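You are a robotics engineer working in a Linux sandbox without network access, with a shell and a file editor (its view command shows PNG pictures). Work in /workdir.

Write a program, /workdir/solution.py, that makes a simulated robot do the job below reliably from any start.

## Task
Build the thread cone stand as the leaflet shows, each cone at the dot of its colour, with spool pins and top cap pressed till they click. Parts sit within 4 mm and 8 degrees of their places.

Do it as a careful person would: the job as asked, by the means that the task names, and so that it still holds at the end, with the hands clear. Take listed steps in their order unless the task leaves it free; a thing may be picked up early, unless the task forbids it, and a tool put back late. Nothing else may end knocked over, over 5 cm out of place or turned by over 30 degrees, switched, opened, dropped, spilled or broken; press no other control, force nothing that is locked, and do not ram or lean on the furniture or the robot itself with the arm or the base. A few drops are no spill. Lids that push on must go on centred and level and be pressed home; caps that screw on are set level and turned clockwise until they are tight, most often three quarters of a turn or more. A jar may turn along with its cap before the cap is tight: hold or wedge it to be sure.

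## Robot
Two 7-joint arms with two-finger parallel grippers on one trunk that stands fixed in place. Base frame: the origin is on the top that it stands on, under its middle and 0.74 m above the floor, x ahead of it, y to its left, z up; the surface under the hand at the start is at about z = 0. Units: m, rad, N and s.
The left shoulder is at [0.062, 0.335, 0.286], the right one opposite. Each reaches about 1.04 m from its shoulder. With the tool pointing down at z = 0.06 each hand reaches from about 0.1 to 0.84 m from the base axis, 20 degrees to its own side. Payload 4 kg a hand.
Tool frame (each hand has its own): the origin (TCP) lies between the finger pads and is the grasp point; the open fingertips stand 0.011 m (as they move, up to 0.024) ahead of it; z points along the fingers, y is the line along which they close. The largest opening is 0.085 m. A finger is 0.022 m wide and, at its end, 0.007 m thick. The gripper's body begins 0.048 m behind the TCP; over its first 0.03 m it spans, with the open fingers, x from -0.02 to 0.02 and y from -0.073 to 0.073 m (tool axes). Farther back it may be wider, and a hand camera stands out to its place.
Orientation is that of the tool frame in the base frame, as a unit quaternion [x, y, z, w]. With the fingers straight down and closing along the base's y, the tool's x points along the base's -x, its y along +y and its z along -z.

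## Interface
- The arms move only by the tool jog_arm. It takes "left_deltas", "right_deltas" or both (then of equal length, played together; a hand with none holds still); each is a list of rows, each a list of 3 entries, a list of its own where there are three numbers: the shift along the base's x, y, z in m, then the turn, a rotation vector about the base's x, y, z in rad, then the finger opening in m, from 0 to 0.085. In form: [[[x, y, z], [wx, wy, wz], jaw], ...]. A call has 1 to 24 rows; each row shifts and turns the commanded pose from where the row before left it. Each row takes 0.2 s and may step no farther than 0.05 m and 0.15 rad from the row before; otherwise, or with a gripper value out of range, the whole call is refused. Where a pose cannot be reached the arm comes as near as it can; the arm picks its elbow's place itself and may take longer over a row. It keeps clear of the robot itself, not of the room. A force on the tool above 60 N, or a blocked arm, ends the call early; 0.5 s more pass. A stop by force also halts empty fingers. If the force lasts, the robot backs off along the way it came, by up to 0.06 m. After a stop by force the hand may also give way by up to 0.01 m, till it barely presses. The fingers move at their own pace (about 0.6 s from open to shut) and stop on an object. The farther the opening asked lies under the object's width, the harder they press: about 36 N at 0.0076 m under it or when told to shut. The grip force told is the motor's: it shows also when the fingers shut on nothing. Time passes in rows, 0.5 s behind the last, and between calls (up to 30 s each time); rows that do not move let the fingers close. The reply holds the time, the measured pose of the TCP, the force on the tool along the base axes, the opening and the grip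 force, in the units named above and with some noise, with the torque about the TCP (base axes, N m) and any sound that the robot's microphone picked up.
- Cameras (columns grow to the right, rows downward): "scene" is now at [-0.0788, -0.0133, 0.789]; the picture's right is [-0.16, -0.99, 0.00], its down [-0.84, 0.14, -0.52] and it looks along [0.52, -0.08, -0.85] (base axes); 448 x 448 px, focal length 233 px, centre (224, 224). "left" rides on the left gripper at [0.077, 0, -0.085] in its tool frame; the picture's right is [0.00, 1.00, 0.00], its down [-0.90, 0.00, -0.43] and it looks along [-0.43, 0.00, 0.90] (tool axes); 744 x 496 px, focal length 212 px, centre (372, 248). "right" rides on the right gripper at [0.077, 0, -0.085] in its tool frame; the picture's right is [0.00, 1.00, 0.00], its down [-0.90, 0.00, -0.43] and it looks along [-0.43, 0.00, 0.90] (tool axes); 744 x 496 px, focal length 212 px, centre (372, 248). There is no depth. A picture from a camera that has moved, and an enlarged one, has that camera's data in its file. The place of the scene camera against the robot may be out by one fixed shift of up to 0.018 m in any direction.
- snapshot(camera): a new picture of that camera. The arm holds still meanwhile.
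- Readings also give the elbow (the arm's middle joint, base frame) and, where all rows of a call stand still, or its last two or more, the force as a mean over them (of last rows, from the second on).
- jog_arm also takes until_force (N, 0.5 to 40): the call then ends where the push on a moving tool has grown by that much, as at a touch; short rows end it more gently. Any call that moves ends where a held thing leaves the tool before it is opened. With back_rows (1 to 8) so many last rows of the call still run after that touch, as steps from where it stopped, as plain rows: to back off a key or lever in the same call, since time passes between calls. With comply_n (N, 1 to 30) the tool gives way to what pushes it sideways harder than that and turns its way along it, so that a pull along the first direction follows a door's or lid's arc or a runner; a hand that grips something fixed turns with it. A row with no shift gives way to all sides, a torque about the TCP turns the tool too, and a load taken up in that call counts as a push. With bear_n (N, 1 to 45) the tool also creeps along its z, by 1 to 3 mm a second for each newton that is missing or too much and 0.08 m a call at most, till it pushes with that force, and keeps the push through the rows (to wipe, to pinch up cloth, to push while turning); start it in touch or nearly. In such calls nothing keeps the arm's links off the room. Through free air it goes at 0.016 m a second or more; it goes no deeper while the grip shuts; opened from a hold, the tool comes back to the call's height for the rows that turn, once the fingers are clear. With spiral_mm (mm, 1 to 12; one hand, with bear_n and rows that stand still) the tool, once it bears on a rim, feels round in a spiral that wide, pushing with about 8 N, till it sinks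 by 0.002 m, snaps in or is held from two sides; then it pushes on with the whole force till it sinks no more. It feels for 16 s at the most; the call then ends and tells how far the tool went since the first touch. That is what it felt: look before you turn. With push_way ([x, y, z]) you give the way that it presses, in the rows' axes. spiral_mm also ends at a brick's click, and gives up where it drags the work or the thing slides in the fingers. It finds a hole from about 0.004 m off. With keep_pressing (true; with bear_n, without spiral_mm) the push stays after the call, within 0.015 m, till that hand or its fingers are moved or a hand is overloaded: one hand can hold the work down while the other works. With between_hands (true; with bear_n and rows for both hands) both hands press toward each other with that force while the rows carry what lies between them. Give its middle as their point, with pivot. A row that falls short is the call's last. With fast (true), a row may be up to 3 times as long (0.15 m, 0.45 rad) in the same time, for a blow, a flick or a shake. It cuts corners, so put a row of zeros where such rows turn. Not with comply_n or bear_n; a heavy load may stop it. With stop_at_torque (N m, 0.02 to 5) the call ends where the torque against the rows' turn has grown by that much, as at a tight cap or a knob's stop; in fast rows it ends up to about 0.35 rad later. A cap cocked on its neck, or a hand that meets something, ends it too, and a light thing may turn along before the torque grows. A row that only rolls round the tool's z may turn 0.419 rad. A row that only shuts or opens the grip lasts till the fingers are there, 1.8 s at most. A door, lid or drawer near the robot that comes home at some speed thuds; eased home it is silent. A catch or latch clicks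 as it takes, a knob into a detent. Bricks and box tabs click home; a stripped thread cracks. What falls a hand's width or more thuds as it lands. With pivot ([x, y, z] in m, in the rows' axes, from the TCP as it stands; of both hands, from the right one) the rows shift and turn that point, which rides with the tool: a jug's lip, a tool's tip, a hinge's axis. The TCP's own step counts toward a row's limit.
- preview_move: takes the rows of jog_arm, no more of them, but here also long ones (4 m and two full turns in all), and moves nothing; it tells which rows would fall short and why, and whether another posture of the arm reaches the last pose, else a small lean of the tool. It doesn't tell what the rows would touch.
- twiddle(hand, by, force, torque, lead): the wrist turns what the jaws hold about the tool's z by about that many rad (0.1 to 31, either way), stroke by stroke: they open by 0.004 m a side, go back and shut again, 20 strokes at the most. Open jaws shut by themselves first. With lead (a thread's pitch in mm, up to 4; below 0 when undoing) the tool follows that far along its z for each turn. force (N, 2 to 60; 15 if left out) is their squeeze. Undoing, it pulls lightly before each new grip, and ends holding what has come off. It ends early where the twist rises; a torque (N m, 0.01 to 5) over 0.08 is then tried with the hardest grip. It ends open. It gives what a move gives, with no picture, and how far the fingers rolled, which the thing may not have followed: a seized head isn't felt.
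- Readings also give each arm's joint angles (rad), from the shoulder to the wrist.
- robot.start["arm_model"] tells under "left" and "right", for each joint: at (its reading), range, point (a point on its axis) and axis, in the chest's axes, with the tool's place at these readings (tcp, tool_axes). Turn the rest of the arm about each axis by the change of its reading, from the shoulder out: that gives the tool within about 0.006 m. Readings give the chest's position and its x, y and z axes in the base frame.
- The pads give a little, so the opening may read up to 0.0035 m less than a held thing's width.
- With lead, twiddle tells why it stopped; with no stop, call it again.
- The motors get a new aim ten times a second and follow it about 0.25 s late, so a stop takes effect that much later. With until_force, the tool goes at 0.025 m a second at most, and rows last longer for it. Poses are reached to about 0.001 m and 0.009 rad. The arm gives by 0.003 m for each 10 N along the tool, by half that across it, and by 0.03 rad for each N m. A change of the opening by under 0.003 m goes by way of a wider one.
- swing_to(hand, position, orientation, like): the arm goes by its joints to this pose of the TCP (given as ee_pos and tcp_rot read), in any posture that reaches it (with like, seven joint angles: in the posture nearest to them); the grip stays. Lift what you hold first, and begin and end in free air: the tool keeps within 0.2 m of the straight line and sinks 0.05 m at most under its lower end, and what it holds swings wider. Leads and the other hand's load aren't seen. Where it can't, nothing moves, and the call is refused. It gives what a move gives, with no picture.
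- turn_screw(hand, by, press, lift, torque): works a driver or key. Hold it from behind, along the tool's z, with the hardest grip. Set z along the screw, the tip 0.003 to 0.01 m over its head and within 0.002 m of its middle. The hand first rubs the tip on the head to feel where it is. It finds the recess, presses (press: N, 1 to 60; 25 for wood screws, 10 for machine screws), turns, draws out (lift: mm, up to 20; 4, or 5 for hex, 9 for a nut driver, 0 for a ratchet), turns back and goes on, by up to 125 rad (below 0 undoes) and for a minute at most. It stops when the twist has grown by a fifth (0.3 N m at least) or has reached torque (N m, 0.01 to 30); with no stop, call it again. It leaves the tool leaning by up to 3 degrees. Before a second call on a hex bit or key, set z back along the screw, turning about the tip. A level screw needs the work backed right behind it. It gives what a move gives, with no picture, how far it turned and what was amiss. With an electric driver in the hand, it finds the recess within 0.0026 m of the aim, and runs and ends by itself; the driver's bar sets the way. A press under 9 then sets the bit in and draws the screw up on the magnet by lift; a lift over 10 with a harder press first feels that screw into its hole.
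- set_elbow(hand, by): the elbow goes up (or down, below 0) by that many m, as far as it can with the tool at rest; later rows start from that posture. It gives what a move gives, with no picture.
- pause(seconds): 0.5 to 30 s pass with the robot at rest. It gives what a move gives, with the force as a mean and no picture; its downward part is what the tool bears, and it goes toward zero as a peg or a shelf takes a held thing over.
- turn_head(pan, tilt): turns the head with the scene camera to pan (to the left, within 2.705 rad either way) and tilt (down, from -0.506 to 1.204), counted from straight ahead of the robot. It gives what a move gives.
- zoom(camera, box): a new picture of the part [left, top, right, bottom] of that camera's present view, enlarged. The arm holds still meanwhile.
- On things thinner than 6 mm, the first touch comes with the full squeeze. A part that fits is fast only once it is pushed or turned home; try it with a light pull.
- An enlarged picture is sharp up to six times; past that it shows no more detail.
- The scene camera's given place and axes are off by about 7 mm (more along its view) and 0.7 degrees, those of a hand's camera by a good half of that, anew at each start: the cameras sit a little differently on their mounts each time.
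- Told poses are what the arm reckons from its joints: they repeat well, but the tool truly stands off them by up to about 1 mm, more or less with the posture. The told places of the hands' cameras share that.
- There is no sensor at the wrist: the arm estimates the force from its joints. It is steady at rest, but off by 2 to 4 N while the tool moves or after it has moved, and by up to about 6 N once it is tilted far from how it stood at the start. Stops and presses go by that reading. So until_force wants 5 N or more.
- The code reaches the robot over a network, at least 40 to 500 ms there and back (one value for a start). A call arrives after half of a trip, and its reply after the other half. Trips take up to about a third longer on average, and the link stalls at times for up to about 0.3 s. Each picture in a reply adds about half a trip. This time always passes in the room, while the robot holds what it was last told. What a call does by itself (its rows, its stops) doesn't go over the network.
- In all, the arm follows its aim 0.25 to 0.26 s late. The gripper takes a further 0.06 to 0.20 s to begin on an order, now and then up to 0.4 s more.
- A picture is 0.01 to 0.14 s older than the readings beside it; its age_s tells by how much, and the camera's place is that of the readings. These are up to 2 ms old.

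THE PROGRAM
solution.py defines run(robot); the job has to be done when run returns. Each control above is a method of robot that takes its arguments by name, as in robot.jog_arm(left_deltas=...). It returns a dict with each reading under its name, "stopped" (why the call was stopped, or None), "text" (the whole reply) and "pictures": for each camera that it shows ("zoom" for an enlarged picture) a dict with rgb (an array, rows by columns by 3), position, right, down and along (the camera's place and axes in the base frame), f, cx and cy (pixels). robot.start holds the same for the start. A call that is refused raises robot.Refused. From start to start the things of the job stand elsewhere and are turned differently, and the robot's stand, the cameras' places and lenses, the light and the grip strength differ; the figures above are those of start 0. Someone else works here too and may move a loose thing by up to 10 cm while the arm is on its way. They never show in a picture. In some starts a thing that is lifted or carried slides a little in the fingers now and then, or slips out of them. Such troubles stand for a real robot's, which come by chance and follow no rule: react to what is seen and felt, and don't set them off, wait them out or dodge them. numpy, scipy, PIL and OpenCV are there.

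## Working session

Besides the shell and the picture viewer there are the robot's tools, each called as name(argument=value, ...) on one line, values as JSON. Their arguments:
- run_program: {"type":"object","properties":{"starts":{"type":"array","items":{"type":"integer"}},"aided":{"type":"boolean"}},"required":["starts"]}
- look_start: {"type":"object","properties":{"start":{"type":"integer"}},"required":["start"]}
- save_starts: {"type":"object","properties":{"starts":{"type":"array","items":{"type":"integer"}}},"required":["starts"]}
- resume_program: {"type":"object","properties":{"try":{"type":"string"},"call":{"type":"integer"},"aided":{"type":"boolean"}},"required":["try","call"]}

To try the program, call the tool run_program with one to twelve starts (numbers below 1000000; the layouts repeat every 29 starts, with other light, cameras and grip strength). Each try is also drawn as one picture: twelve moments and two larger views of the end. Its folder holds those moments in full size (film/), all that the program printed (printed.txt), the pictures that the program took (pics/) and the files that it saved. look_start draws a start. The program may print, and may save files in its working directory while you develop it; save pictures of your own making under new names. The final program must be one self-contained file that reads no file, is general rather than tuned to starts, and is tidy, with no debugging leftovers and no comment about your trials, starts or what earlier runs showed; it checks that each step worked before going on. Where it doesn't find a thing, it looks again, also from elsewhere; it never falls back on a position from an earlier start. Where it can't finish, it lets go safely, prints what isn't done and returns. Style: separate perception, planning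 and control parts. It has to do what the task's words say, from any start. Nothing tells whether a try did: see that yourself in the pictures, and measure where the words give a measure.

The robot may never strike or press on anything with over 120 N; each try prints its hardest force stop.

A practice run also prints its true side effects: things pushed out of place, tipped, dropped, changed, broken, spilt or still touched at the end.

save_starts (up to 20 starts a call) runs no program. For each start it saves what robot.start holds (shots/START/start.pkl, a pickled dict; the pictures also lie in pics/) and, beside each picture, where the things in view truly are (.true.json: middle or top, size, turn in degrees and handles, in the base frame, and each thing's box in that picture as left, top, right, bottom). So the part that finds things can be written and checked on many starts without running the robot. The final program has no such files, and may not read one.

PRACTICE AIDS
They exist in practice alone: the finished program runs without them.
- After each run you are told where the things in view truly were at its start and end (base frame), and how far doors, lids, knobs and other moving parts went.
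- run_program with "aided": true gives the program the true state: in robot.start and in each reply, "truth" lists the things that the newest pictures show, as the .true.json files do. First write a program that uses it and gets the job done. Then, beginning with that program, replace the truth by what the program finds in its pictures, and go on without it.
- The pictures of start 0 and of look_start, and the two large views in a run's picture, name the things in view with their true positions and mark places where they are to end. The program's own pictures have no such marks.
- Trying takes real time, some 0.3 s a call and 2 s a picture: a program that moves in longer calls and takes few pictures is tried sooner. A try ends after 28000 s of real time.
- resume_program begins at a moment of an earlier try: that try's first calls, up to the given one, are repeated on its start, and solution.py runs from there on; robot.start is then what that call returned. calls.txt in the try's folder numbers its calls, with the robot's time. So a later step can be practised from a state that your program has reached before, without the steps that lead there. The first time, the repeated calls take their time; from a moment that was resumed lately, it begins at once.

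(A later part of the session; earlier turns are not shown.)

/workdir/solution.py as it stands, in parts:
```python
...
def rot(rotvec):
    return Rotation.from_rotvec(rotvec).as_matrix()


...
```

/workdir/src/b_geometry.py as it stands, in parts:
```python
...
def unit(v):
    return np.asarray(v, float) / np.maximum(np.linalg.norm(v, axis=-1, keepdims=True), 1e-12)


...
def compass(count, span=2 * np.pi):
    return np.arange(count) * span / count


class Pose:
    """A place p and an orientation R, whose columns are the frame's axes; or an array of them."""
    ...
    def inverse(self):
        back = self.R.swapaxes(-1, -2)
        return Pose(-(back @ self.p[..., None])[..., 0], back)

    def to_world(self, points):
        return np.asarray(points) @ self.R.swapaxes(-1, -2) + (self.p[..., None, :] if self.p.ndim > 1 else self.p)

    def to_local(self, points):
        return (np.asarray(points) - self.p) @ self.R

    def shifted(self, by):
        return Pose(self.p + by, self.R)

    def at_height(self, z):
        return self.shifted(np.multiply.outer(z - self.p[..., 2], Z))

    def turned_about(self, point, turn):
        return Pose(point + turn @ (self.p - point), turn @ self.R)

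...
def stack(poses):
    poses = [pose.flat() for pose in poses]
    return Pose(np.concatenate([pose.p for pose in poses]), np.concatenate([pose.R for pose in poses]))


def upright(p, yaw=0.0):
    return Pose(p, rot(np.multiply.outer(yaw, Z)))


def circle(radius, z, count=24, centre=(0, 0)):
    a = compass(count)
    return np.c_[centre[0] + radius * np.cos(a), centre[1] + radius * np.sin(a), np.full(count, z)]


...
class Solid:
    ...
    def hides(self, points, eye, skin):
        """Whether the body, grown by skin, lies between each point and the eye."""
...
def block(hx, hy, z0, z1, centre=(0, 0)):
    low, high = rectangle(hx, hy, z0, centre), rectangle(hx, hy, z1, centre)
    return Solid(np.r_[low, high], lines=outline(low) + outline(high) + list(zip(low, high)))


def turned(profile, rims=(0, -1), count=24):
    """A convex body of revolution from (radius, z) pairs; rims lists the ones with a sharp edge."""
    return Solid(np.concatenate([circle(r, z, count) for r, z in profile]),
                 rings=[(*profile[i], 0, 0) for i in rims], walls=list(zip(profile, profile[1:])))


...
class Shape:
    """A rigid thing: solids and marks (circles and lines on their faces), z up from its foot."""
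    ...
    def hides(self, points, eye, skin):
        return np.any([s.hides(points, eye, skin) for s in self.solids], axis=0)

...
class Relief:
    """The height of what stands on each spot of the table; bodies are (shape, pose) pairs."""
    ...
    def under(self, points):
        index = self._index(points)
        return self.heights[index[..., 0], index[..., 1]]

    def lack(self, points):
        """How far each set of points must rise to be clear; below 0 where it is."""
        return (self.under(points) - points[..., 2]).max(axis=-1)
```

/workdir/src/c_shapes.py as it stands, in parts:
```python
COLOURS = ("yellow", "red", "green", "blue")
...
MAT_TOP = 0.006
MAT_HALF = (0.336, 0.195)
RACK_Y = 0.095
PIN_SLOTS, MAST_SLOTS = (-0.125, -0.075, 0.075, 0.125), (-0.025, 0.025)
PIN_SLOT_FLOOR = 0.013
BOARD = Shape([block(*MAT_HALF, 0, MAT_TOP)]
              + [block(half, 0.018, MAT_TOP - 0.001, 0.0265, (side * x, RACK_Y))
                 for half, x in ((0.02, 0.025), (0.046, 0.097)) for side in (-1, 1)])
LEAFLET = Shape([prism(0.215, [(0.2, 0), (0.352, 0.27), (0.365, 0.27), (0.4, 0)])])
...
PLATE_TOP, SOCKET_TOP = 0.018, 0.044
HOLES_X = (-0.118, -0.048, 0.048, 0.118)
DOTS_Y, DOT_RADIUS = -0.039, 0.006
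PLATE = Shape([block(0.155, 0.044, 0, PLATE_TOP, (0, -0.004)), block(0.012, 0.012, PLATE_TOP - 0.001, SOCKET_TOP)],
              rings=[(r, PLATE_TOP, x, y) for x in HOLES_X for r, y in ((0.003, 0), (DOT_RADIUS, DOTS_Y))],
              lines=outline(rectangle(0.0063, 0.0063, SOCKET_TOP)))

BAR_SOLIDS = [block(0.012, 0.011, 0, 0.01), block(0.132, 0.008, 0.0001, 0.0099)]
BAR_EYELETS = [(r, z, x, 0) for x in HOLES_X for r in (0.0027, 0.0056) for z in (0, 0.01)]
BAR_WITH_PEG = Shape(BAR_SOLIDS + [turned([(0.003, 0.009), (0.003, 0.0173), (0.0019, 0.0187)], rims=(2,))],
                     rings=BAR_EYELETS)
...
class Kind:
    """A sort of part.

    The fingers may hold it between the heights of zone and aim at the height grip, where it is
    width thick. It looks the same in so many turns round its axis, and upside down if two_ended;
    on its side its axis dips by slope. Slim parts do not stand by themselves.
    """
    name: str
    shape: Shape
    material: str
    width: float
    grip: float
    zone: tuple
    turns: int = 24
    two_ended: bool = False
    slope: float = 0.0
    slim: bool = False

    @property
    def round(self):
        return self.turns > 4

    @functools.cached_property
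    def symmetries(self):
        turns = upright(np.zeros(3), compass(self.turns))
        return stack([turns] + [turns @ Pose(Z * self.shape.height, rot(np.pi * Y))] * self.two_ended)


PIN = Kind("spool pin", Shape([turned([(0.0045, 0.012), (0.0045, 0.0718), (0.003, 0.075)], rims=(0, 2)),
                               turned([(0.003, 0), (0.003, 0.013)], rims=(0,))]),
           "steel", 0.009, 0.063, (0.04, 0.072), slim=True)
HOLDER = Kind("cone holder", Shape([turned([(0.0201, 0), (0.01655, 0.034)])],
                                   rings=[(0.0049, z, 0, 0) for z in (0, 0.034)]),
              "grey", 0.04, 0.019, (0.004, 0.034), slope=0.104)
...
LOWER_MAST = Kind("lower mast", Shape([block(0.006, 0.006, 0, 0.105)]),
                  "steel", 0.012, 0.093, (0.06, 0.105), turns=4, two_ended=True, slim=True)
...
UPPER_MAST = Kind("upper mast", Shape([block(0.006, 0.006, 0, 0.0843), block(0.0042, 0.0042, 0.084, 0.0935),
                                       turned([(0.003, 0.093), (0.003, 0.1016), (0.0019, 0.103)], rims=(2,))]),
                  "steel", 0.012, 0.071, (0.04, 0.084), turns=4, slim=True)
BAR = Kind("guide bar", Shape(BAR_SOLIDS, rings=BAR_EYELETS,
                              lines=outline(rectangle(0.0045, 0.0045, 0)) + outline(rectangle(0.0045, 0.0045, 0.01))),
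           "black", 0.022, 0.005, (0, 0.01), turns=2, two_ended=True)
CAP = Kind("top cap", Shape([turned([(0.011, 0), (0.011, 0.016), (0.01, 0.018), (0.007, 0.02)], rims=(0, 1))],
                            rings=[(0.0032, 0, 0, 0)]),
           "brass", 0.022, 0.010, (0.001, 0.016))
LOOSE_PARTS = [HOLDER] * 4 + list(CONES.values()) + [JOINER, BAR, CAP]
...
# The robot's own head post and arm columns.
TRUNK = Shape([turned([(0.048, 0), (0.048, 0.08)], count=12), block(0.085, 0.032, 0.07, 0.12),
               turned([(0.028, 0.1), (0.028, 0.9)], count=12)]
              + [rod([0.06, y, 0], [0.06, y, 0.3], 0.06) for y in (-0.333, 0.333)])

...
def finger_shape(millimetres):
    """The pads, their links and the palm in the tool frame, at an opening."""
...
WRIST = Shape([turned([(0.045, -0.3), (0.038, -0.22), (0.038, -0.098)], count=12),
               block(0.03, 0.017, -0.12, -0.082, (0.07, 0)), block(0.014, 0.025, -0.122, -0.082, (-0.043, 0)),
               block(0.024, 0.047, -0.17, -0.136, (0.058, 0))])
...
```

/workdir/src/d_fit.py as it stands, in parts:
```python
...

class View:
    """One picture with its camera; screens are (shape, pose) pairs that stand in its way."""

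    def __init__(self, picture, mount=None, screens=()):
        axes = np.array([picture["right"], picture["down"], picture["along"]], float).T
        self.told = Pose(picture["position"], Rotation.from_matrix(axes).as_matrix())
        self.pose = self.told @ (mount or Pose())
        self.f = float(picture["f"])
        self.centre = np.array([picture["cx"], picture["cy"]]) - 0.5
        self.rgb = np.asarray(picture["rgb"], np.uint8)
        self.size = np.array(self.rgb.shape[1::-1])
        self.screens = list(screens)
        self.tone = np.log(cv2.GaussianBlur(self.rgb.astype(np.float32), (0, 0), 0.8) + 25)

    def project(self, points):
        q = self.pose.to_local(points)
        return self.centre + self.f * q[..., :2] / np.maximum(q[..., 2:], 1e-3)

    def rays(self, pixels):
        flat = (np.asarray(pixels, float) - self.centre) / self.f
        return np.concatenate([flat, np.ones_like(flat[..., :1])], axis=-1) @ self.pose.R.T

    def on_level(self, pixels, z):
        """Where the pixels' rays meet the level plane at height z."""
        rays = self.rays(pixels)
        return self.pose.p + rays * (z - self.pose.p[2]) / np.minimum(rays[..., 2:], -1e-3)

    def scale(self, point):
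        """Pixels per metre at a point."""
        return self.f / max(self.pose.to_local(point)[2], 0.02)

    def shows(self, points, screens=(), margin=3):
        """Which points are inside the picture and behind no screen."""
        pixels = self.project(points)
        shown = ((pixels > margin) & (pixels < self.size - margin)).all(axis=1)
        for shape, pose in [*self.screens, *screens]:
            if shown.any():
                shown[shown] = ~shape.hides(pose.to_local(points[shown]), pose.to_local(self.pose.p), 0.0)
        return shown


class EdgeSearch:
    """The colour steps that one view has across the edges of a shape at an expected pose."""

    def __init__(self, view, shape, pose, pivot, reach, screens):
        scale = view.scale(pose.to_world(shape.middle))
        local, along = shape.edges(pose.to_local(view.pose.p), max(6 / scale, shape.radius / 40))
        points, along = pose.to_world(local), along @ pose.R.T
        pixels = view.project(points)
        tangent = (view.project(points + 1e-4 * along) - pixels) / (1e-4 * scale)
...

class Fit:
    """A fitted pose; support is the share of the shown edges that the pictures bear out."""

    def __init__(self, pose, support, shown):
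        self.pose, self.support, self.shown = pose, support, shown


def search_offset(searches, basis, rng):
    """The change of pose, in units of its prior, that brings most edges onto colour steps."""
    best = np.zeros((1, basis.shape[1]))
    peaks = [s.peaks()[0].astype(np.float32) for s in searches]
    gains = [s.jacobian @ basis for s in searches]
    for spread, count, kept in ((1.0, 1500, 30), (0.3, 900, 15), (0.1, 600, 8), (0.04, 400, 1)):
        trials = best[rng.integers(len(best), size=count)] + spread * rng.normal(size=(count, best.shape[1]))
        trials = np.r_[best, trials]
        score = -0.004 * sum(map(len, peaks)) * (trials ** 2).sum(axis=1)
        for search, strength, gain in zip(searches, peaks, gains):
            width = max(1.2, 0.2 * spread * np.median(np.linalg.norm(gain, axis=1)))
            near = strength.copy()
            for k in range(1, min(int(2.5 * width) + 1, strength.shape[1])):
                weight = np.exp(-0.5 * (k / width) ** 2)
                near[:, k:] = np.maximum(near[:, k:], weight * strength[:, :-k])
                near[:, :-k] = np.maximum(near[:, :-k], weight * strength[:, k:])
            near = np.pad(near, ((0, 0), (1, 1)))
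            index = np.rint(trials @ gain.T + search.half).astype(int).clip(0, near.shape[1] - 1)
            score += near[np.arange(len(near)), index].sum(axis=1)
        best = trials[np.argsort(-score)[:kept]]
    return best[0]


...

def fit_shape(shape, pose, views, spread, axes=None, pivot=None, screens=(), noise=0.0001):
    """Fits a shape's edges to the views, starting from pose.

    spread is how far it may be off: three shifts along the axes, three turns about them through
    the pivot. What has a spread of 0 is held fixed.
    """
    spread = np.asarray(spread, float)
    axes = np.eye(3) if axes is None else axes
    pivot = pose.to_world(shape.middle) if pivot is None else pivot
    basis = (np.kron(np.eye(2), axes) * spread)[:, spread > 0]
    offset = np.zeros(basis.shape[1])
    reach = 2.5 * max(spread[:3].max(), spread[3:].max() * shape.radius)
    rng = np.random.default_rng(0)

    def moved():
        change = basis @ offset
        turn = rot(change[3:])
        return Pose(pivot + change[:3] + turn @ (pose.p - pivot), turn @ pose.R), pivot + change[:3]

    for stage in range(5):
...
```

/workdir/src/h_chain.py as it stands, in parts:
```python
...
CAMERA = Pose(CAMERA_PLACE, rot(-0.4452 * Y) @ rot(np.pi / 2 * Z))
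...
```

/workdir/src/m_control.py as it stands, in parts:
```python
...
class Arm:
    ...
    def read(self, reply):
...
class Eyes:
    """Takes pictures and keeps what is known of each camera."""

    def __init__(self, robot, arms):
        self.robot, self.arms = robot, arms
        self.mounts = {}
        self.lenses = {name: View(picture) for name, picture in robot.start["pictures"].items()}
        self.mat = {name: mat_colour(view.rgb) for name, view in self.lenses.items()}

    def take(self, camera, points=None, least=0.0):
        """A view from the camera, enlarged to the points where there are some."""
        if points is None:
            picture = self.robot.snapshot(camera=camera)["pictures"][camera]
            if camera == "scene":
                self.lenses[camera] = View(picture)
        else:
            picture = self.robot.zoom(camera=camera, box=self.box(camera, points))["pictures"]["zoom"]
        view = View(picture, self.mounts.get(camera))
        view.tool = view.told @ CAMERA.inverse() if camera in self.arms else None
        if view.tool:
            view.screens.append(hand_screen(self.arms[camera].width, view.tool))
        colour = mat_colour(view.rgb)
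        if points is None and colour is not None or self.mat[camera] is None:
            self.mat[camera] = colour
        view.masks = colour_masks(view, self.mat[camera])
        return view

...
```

View /workdir/m1.png

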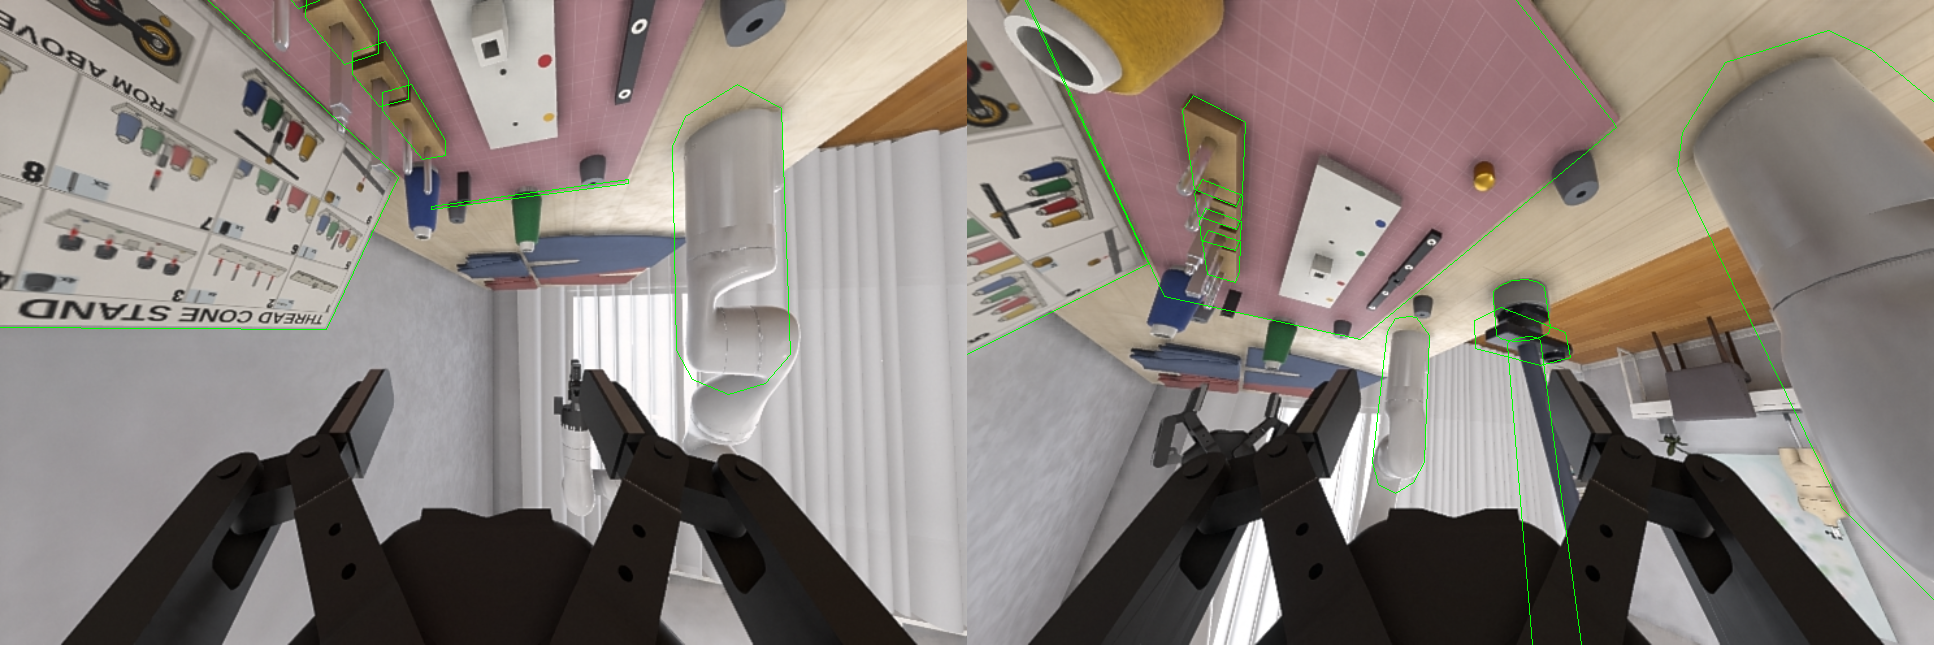

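```bash
cd /workdir && python3 - <<'E'
import re
p='src/c_shapes.py'; s=open(p).read()
s=s.replace("BAR_SOLIDS = [block(0.012, 0.011, 0, 0.01), block(0.132, 0.008, 0.0001, 0.0099)]","BAR_SOLIDS = [block(0.132, 0.008, 0.0001, 0.0099), block(0.012, 0.011, 0, 0.01)]")
s=s.replace('''TRUNK = Shape([turned([(0.048, 0), (0.048, 0.08)], count=12), block(0.085, 0.032, 0.07, 0.12),
               turned([(0.028, 0.1), (0.028, 0.9)], count=12)]
              + [rod([0.06, y, 0], [0.06, y, 0.3], 0.06) for y in (-0.333, 0.333)])''','''POST = Shape([turned([(0.046, 0), (0.046, 0.08)], count=12), block(0.078, 0.028, 0.07, 0.115),
              rod([0, 0, 0.1], [-0.08, 0, 0.72], 0.025)])
COLUMNS = Shape([rod([0.06, y, 0], [0.06, y, 0.3], 0.055) for y in (-0.333, 0.333)])''')
s=s.replace("    on its side its axis dips by slope. Slim parts do not stand by themselves.","    on its side its axis dips by slope. Slim parts do not stand by themselves. The first solid of\n    its shape is of the material.")
open(p,'w').write(s)
p='src/d_fit.py'; s=open(p).read()
a=s.index('class View:'); b=s.index('class EdgeSearch')
s=s[:a]+'''class View:
    """One picture with its camera; screens are (shape, pose) pairs that stand in its way."""

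    def __init__(self, picture, mount=Pose(), screens=()):
        axes = np.array([picture["right"], picture["down"], picture["along"]], float).T
        self.told = Pose(picture["position"], Rotation.from_matrix(axes).as_matrix())
        self.pose = self.told @ mount
        self.f = float(picture["f"])
        self.centre = np.array([picture["cx"], picture["cy"]]) - 0.5
        self.rgb = np.asarray(picture["rgb"], np.uint8)
        self.size = np.array(self.rgb.shape[1::-1])
        self.screens = list(screens)
        self.tone = np.log(cv2.GaussianBlur(self.rgb.astype(np.float32), (0, 0), 0.8) + 25)
        self.masks = {}

    def project(self, points):
        q = self.pose.to_local(points)
        return self.centre + self.f * q[..., :2] / np.maximum(q[..., 2:], 1e-3)

    def on_level(self, pixels, z):
        """Where the pixels' rays meet the level plane at height z."""
        flat = (np.asarray(pixels, float) - self.centre) / self.f
        rays = np.concatenate([flat, np.ones_like(flat[..., :1])], axis=-1) @ self.pose.R.T
        return self.pose.p + rays * (z - self.pose.p[2]) / np.minimum(rays[..., 2:], -1e-3)

    def scale(self, point):
        """Pixels per metre at a point."""
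        return self.f / np.maximum(self.pose.to_local(point)[..., 2], 0.02)

    def shows(self, points, screens=(), margin=3):
        """Which points are inside the picture and behind no screen."""
        pixels = self.project(points)
        inside = ((pixels > margin) & (pixels < self.size - margin)).all(axis=1)
        return inside & in_sight(points, self.pose.p, [*self.screens, *screens])

    @functools.cached_property
    def blind(self):
        """The pixels in which a screen hides the table."""
        grid = np.stack(np.meshgrid(*(np.arange(4, n, 8) for n in self.size)), axis=-1)
        hidden = ~in_sight(self.on_level(grid.reshape(-1, 2), 0.03), self.pose.p, self.screens)
        hidden = cv2.dilate(hidden.reshape(grid.shape[:2]).astype(np.uint8), np.ones((2, 2), np.uint8))
        return cv2.resize(hidden, tuple(self.size.tolist()), interpolation=cv2.INTER_NEAREST) > 0


def in_sight(points, eye, screens):
    """Which points no screen hides from the eye."""
    free = np.ones(len(points), bool)
    for shape, pose in screens:
        rays, middle = unit(points - eye), pose.to_world(shape.middle) - eye
        near = free & (np.linalg.norm(np.cross(rays, middle), axis=1) < shape.radius)
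        if near.any():
            free[near] = ~shape.hides(pose.to_local(points[near]), pose.to_local(eye), 0.0)
    return free


'''+s[b:]
a=s.index('class Fit:'); b=s.index('def search_offset')
s=s[:a]+'''# A fitted pose; shown is the share of its edges in view, support the share of those that the
# pictures bear out.
Fit = namedtuple("Fit", "pose support shown")


'''+s[b:]
s=s.replace('''        turn = rot(change[3:])
        return Pose(pivot + change[:3] + turn @ (pose.p - pivot), turn @ pose.R), pivot + change[:3]
''','''        return pose.turned_about(pivot, rot(change[3:])).shifted(change[:3]), pivot + change[:3]
''')
s=s.replace("def fit_shape(shape, pose, views, spread, axes=None, pivot=None,","def fit_shape(shape, pose, views, spread, axes=np.eye(3), pivot=None,").replace("    axes = np.eye(3) if axes is None else axes\n","")
open(p,'w').write(s)
E
cat > src/e_colour.py <<'E'
def mat_colour(rgb):
    """The pink mat's colour in a picture, or None where too little of it shows."""
    colour = cv2.blur(rgb, (3, 3))[::2, ::2].astype(np.float32) + 4
    red, green, blue = np.log(colour).transpose(2, 0, 1)
    magenta = red + blue - 2 * green
    pink = (magenta > 0.2) & (magenta < 0.52) & (red - blue > 0) & (red - blue < 0.47) & (colour[..., 0] > 55)
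    pink = cv2.erode(pink.astype(np.uint8), np.ones((3, 3), np.uint8)) > 0
    if pink.mean() < 0.01:
        return None
    colour = colour[pink]
    light = colour.sum(axis=1)
    return np.median(colour[light >= np.percentile(light, 40)], axis=0)


def colour_masks(view, reference):
    """Sorts the pixels by material; colours count relative to the mat's, which cancels the cast."""
    tone = np.log((cv2.GaussianBlur(view.rgb.astype(np.float32), (0, 0), 0.8) + 4) / reference)
    light, red, blue = tone.mean(axis=2), tone[..., 0] - tone[..., 1], tone[..., 2] - tone[..., 1]
    neutral = (red > -0.42) & (red < -0.11) & (np.abs(blue) < 0.13)
    return {
        "mat": (np.abs(red) < 0.13) & (np.abs(blue) < 0.11) & (light > -0.7),
        "yellow": (blue < -0.58) & (np.abs(red + 0.03) < 0.14),
        "red": (red > 0.3) & (blue > -0.22),
        "green": (red < -0.48) & (blue < -0.2),
        "blue": (red < -0.25) & (blue > 0.2),
        "brass": (blue < -0.42) & (red > -0.23) & (red < 0.4) & (light > -1.3),
        "grey": neutral & (blue - red > 0.12) & (light > -0.85) & (light < 0.12),
        "black": (light < -0.5) & (red > -0.5) & (red < 0) & (np.abs(blue) < 0.2),
        "steel": neutral,
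    }


def seen_area(view, pixel, area, z):
    """The level area at height z that so many pixels cover."""
    middle, right, below = view.on_level(pixel + np.array([[0, 0], [1, 0], [0, 1]]), z)
    return area * abs(np.cross(right - middle, below - middle)[2])


def find_dots(view, colour):
    """The places of the patches that have the colour and the size of a dot on the plate."""
    top = MAT_TOP + PLATE_TOP
    _, _, stats, centres = cv2.connectedComponentsWithStats(view.masks[colour].astype(np.uint8))
    return [view.on_level(centre, top) for centre, area in zip(centres[1:], stats[1:, cv2.CC_STAT_AREA])
            if area >= 4 and 0.3 < seen_area(view, centre, area, top) / (np.pi * DOT_RADIUS ** 2) < 2.6][:12]


def find_plate(view):
    """The plate's pose and the colours of its dots in the order of HOLES_X, or None."""
    best = None
    for row in map(np.array, itertools.product(*(find_dots(view, colour) for colour in COLOURS))):
        middle = row.mean(axis=0)
        along = unit(row[np.linalg.norm(row - middle, axis=1).argmax()] - middle)
        order = np.argsort((row - middle) @ along)
        if np.abs(row[order] - middle - np.outer(HOLES_X, along)).max() > 0.008:
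            continue
        for sign in (1, -1):
            pose = upright(middle - PLATE_TOP * Z, np.arctan2(sign * along[1], sign * along[0]))
            pose = pose.shifted(-DOTS_Y * pose.R[:, 1])
            fit = fit_shape(PLATE, pose, [view], [0.004, 0.004, 0.005, 0, 0, 0.01])
            if fit.support > 0.35 and (best is None or fit.support > best[0].support):
                best = fit, [COLOURS[i] for i in order[::sign]]
    return best and (best[0].pose.at_height(MAT_TOP), best[1])


def find_board(view, plate):
    """The pose of the board that the plate stands on, from the outline of its mat, or None."""
    mat = cv2.morphologyEx((view.masks["mat"] & ~view.blind).astype(np.uint8), cv2.MORPH_OPEN, np.ones((3, 3)))
    spots = view.on_level(np.argwhere(mat)[:, ::-1], MAT_TOP)
    spots = spots[np.linalg.norm(spots - plate.p, axis=1) < 0.6]
    if len(spots) < 500:
        return None
    best = None
    for yaw in plate.yaw + np.linspace(-0.3, 0.3, 13):
        local, middle, count = upright(plate.p, yaw).to_local(spots), np.zeros(3), 0
        for axis, half in enumerate(MAT_HALF):
            shifts = np.arange(-0.15, 0.15, 0.004)
            ordered = np.sort(local[:, axis])
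            inside = np.searchsorted(ordered, shifts + half) - np.searchsorted(ordered, shifts - half)
            middle[axis], count = shifts[inside > 0.997 * inside.max()].mean(), count + inside.max()
        if best is None or count > best[0]:
            best = count, (upright(plate.p, yaw) @ Pose(middle)).at_height(0)
    fit = fit_shape(BOARD, best[1], [view], [0.012, 0.012, 0.008, 0.01, 0.01, 0.03], screens=[(PLATE, plate)])
    return upright(fit.pose.p * [1, 1, 0], fit.pose.yaw) if fit.support > 0.2 else None


def calibrate(views, plate):
    """A hand camera's true place on its mount and the plate's pose, from views of the plate."""
    marks = np.array([(x, y, PLATE_TOP) for x in HOLES_X for y in (0, DOTS_Y)])
    seen = []
    for view in views:
        fit = fit_shape(PLATE, plate, [view], [0.005, 0.005, 0.005, 0.005, 0.005, 0.02])
        fit = fit_shape(PLATE, fit.pose, [view], [0.001, 0.001, 0.001, 0.01, 0.01, 0.005])
        if fit.support > 0.4 and fit.shown > 0.5:
            seen.append((view, view.project(fit.pose.to_world(marks))))
    if len(seen) < 3:
        return None

    def poses(x):
        return Pose(x[:3], rot(x[3:6])), upright(plate.p + [x[6], x[7], 0], plate.yaw + x[8])

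    def misfit(x):
        mount, base = poses(x)
        slack = x[9:].reshape(-1, 6)
        errors = [x[:3] / 0.004, x[3:6] / 0.008, (slack / ([0.0003] * 3 + [0.0008] * 3)).ravel()]
        for (view, pixels), give in zip(seen, slack):
            q = (view.told @ mount @ Pose(give[:3], rot(give[3:]))).to_local(base.to_world(marks))
            errors.append((view.centre + view.f * q[:, :2] / q[:, 2:] - pixels).ravel() / 0.2)
        return np.concatenate(errors)

    solution = least_squares(misfit, np.zeros(9 + 6 * len(seen)), x_scale=0.001)
    return poses(solution.x) if solution.cost < 60 * len(seen) else None


E
cat > src/f_parts.py <<'E'
@functools.lru_cache(maxsize=None)
def attitudes(kind):
    """The orientations in which a part may rest on a level top, standing ones first."""
    step = min(0.4, 0.6 * kind.width / kind.shape.radius)

    def all_round(span):
        return upright(np.zeros(3), compass(int(np.ceil(span / step)), span))

    ways = [] if kind.slim else [all_round(2 * np.pi / kind.turns)]
    if kind is not BAR:
        ways.append(all_round(np.pi if kind.two_ended else 2 * np.pi) @ Pose(R=rot(Y * (np.pi / 2 + kind.slope))))
    if kind in (HOLDER, CAP):
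        ways.append(Pose(R=rot(np.pi * Y)))
    return stack(ways).R


def resting(shape, turn, middle, ground):
    """The pose of a shape that is let down onto the ground with its middle over a spot."""
    pose = Pose(middle - turn @ shape.middle, turn)
    return pose.shifted(np.multiply.outer(ground.lack(pose.to_world(shape.surface)), Z))


def ways_to_rest(shape, pose, ground):
    """Poses near the given one, each with how far its tilt may be off: level, and tipped over an edge."""
    middle = pose.to_world(shape.middle)
    level = resting(shape, pose.R, middle, ground)
    if np.ptp(ground.under(np.concatenate([level.to_world(shape.corners) + 0.003 * d for d in (X, -X, Y, -Y)]))) < 0.002:
        return [(level, 0.004)]
    most = min(0.3, 0.008 / np.ptp(level.to_world(shape.corners)[:, :2], axis=0).max() * 2.5)
    ways = [(level, 0.02)]
    for angle in (0.4 * most, 0.8 * most):
        tipped = resting(shape, rot(circle(angle, 0, 16)) @ pose.R, middle, ground)
        ways.append((tipped[tipped.to_world([shape.middle])[:, 0, 2].argmin()], 0.2 * most))
    return ways


def match_colour(view, kind, pose, reach):
    """How well the part's colour fills its outline and ends there, 1 at best, and the pose, moved by
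    up to reach, at which it does."""
    middle = pose.to_world(kind.shape.middle)
    scale = view.scale(middle)
    shrink = min(1.0, (14 if reach else 28) / (scale * kind.width))
    corners = view.project(pose.to_world(kind.shape.solids[0].corners)) * shrink
    rim, slack = int(np.ceil(0.22 * kind.width * scale * shrink)), int(reach * scale * shrink)
    origin = np.floor(corners.min(axis=0)) - rim - 1
    size = (corners.max(axis=0) - origin).astype(int) + rim + 3
    if size.max() > 600:
        return 0.0, pose
    inside = np.zeros(size[::-1], np.float32)
    cv2.fillConvexPoly(inside, cv2.convexHull(np.rint((corners - origin) * 16).astype(np.int32)), 1, shift=4)
    border = cv2.dilate(inside, cv2.getStructuringElement(cv2.MORPH_ELLIPSE, (2 * rim + 1,) * 2)) - inside
    patch = cv2.warpAffine(colour_evidence(view, kind.material), np.c_[np.eye(2) * shrink, slack - origin],
                           tuple((size + 2 * slack).tolist()), borderValue=0.5)
    scores = cv2.matchTemplate(patch, inside / inside.sum() - border / border.sum(), cv2.TM_CCORR)
    _, score, _, place = cv2.minMaxLoc(scores)
    moved = view.on_level(view.project(middle) + (np.array(place) - slack) / shrink, middle[2])
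    return score, pose.shifted(moved - middle)


@functools.lru_cache(maxsize=16)
def colour_evidence(view, material):
    return np.where(view.blind, 0.5, view.masks[material]).astype(np.float32)


def colour_patches(view, kind, wanted):
    """The middle pixels of the part-sized patches of its colour, at places that wanted lets pass."""
    pixels = np.argwhere((view.masks[kind.material] & ~view.blind)[::3, ::3])[:, ::-1] * 3
    spots = view.on_level(pixels, MAT_TOP + min(kind.shape.height / 2, kind.width))
    keep = wanted(spots) & (view.scale(spots) * kind.width > 6)
    pixels, spots = pixels[keep], spots[keep]
    for _ in range(150):
        if not len(spots):
            break
        near = np.linalg.norm(spots - spots[0], axis=1) < 2.2 * kind.shape.radius
        middle = spots[near].mean(axis=0)
        near = np.linalg.norm(spots - middle, axis=1) < 1.4 * kind.shape.radius
        if 9 * near.sum() > 0.25 * (view.scale(middle) * kind.width) ** 2:
            yield pixels[near].mean(axis=0)
        near[0] = True
        pixels, spots = pixels[~near], spots[~near]


# A part as one view has it: the rating is 1 at best, and scale is the view's in pixels per metre.
Sighting = namedtuple("Sighting", "pose rating scale")


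def fit_part(view, kind, guesses, ground, screens):
    """The best sighting that the guessed poses lead to."""
    best = Sighting(guesses[0], 0.0, 0.0)
    for guess in guesses:
        pixel = view.project(guess.to_world(kind.shape.middle))
        for pose, tilt in ways_to_rest(kind.shape, guess, ground):
            middle = pose.to_world(kind.shape.middle)
            pose, scale = pose.shifted(view.on_level(pixel, middle[2]) - middle), view.scale(middle)
            shift = 0.0012 + 0.03 * kind.width + 1 / scale
            spin = 0 if kind.round and abs(pose.axis[2]) > 0.8 else min(0.12, 0.2 * kind.width / kind.shape.radius)
            fit = fit_shape(kind.shape, pose, [view], [shift, shift, 0.0006 + 0.02 * tilt, tilt, tilt, spin],
                            screens=screens)
            rating = (fit.support * min(1, fit.shown / 0.5) + match_colour(view, kind, fit.pose, 0)[0]) / 2
            rating -= 0.03 * (pose.tilt > 0.8) + 0.015 * (tilt > 0.03)
            if rating > best.rating:
                best = Sighting(fit.pose, rating, scale)
    return best


def sight_parts(view, kind, ground, screens, wanted, tries=3):
    """The sightings of a kind of part that lies loose in the view."""
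    sightings = []
    for pixel in colour_patches(view, kind, wanted):
        spot = view.on_level(pixel, MAT_TOP + kind.width / 2)
        matches = []
        for turn in attitudes(kind):
            height = ground.under(spot) - ((kind.shape.corners - kind.shape.middle) @ turn[2]).min()
            pose = Pose(view.on_level(pixel, height) - turn @ kind.shape.middle, turn)
            matches.append(match_colour(view, kind, pose, 0.7 * kind.shape.radius))
        order = sorted(range(len(matches)), key=lambda i: -matches[i][0])
        if matches[order[0]][0] > 0.3:
            chosen = order[:tries] + [0] * (kind.round and not kind.slim and 0 not in order[:tries])
            sighting = fit_part(view, kind, [matches[i][1] for i in chosen], ground, screens)
            if sighting.rating > 0.38 and wanted(sighting.pose.to_world([kind.shape.middle]))[0]:
                sightings.append(sighting)
    return sightings


E
cat > src/g_bench.py <<'E'
@dataclass(eq=False)
class Thing:
    """A part on the table; its state is loose, racked or seated."""
    kind: Kind
    pose: Pose
    state: str = "loose"
    rating: float = 1.0
    scale: float = 0.0
    inspected: bool = False

    @property
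    def body(self):
        return self.kind.shape, self.pose

    @property
    def middle(self):
        return self.pose.to_world(self.kind.shape.middle)


class Bench:
    """What is known of the things on the table."""

    def __init__(self, board, plate):
        self.things, self.seated, self.ghosts = [], {}, []
        self.missing = list(LOOSE_PARTS)
        self.board = board
        self.put_plate(plate)

    def put_plate(self, plate):
        """Takes a new pose of the plate, which carries the seated parts along."""
        for thing in self.seated.values():
            thing.pose = plate @ self.plate.inverse() @ thing.pose
        self.plate = plate
        self.ground = Relief([(BOARD, self.board), (PLATE, plate)], 0.0)

    def slots(self, kind):
        """The poses of the rack's slots for a slim part."""
        row, z = (PIN_SLOTS, PIN_SLOT_FLOOR) if kind is PIN else (MAST_SLOTS, MAT_TOP)
        return [self.board @ Pose([x, RACK_Y, z]) for x in row]

    def fill_rack(self, views):
        """Notes the pins, and the masts in the order that fits the views better."""
        def support(masts):
            return sum(fit_shape(kind.shape, slot, [view], [0.002, 0.002, 0.0005, 0, 0, 0]).support
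                       for kind, slot in zip(masts, self.slots(LOWER_MAST)) for view in views)

        masts = max(itertools.permutations((LOWER_MAST, UPPER_MAST)), key=support)
        for kind, slot in zip((PIN,) * 4 + masts, self.slots(PIN) + self.slots(LOWER_MAST)):
            self.things.append(Thing(kind, slot, "racked", inspected=True))

    def bodies(self, without=None):
        return [(BOARD, self.board), (LEAFLET, self.board), (PLATE, self.plate)] + [
            thing.body for thing in self.things if thing is not without]

    def seat(self, step):
        """The pose at which the step's part ends: in line with the part that it goes on."""
        seat = self.plate @ Pose([step.x, 0, step.z])
        return Pose(self.seated[step.on].pose.p, seat.R).at_height(seat.p[2]) if step.on else seat

    def target(self, step):
        """The body that takes up the step's part."""
        if not step.on:
            return PLATE, self.plate
        below = self.seated[step.on]
        return BAR_WITH_PEG if below.kind is BAR else below.kind.shape, below.pose

    def note_seated(self, step, pose):
        self.seated[step] = Thing(step.kind, pose, "seated")
        self.things.append(self.seated[step])
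        if step.kind in self.missing:
            self.missing.remove(step.kind)

    def free(self, kind):
        """The likeliest sightings of the kind's parts that are yet to be built in."""
        found = sorted((t for t in self.things if t.kind is kind and t.state != "seated"), key=lambda t: -t.rating)
        return found if kind.slim else found[:self.missing.count(kind)]

    def unseen(self):
        """The kinds of which some part has not been seen well."""
        return {kind for kind in self.missing
                if sum(thing.rating > 0.55 for thing in self.free(kind)) < self.missing.count(kind)}

    def forget(self, thing, ghost=False):
        """Drops a thing; a ghost is a place that only looked like it."""
        self.things.remove(thing)
        if ghost:
            self.ghosts.append(thing)

    def open_to(self, view, kind):
        """A test of which places in the view a loose part of the kind may be seen at."""
        others = [t.body for t in self.things if t.state == "seated" or t.kind is not kind and t.rating > 0.55]
        walls = [(LEAFLET, self.board), (POST, Pose()), (COLUMNS, Pose())]

        def wanted(spots):
            on_table = (spots[:, 0] > -0.03) & (spots[:, 0] < 1.1) & (np.abs(spots[:, 1]) < 0.75)
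            on_table[on_table] = view.shows(spots[on_table], others + walls, margin=0)
            return on_table

        return wanted, others

    def update(self, view, kinds=None):
        """Takes in the loose parts that the view shows, and drops those that are gone."""
        for kind in sorted(set(kinds or self.missing), key=lambda k: (-k.shape.radius, k.name)):
            wanted, others = self.open_to(view, kind)
            known = [t for t in self.things if t.kind is kind and t.state == "loose"]
            for thing in known:
                shown = view.shows(thing.pose.to_world(kind.shape.corners), others + [(PLATE, self.plate)]).mean() > 0.75
                if shown and view.scale(thing.middle) * kind.width > 10 and not kind.slim:
                    if match_colour(view, kind, thing.pose, 0.012)[0] < 0.2:
                        self.forget(thing)
            for sighting in sight_parts(view, kind, self.ground, others, wanted):
                self._merge(Thing(kind, sighting.pose, "loose", sighting.rating, sighting.scale))

    def _merge(self, new):
        def close(thing):
            reach = 0.5 * new.kind.width + 0.5 * new.kind.shape.radius
            return thing.kind is new.kind and np.linalg.norm(thing.middle - new.middle) < reach

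        if new.rating < 0.65 and any(map(close, self.ghosts)):
            return
        old = next((t for t in self.things if t.state == "loose" and close(t)), None)
        if old is None:
            self.things.append(new)
        elif old.inspected and np.linalg.norm(old.middle - new.middle) < 0.008:
            return
        elif new.rating + 0.1 * np.log(new.scale / old.scale) > old.rating or new.rating > 0.7:
            old.pose, old.rating, old.scale, old.inspected = new.pose, new.rating, new.scale, False

    def inspect(self, view, thing):
        """Measures a loose thing in a close view; returns whether it is there."""
        wanted, others = self.open_to(view, thing.kind)
        sightings = sight_parts(view, thing.kind, self.ground, others, wanted, tries=6)
        sightings = [s for s in sightings if np.linalg.norm(s.pose.p - thing.pose.p) < 2.2 * thing.kind.shape.radius]
        best = max(sightings + [fit_part(view, thing.kind, [thing.pose], self.ground, others)], key=lambda s: s.rating)
        thing.pose, thing.rating, thing.scale, thing.inspected = *best, best.rating > 0.45
        return thing.inspected


class Eyes:
    """Takes pictures and keeps what is known of each camera."""

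    def __init__(self, robot, arms):
        self.robot, self.arms = robot, arms
        self.mounts = {}
        self.lenses = {name: View(picture) for name, picture in robot.start["pictures"].items()}
        self.mat = {name: mat_colour(view.rgb) for name, view in self.lenses.items()}

    def take(self, camera, points=None):
        """A view from the camera, enlarged to the points where there are some."""
        if points is None:
            picture = self.robot.snapshot(camera=camera)["pictures"][camera]
            self.lenses[camera] = View(picture)
        else:
            picture = self.robot.zoom(camera=camera, box=self._box(camera, points))["pictures"]["zoom"]
        view = View(picture, self.mounts.get(camera, Pose()), [(POST, Pose())])
        for side, arm in self.arms.items():
            view.screens += [(finger_shape(round(arm.width * 1000)), arm.pose)]
            view.screens += [] if side == camera else [(WRIST, arm.pose), (arm.chain.links(arm.joints), Pose())]
        colour = mat_colour(view.rgb)
        if colour is not None and (points is None or self.mat[camera] is None):
            self.mat[camera] = colour
        view.masks = colour_masks(view, self.mat["scene"] if self.mat[camera] is None else self.mat[camera])
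        return view

    def _box(self, camera, points):
        lens = self.lenses[camera]
        lens.pose = self.arms[camera].pose @ CAMERA if camera in self.arms else lens.told
        lens.pose = lens.pose @ self.mounts.get(camera, Pose())
        pixels = lens.project(points).clip(0, lens.size)
        low, high = pixels.min(axis=0), pixels.max(axis=0)
        half = lens.size / 2 * np.clip(((high - low) / lens.size).max(), 1 / 6, 1)
        middle = np.clip((low + high) / 2, half, lens.size - half)
        return np.r_[middle - half, middle + half].tolist()


def around(shape, pose, margin):
    corners = pose.to_world(shape.corners)
    return np.concatenate([corners + margin * d for d in (X, -X, Y, -Y)])


E
```

```text
(no output)
```

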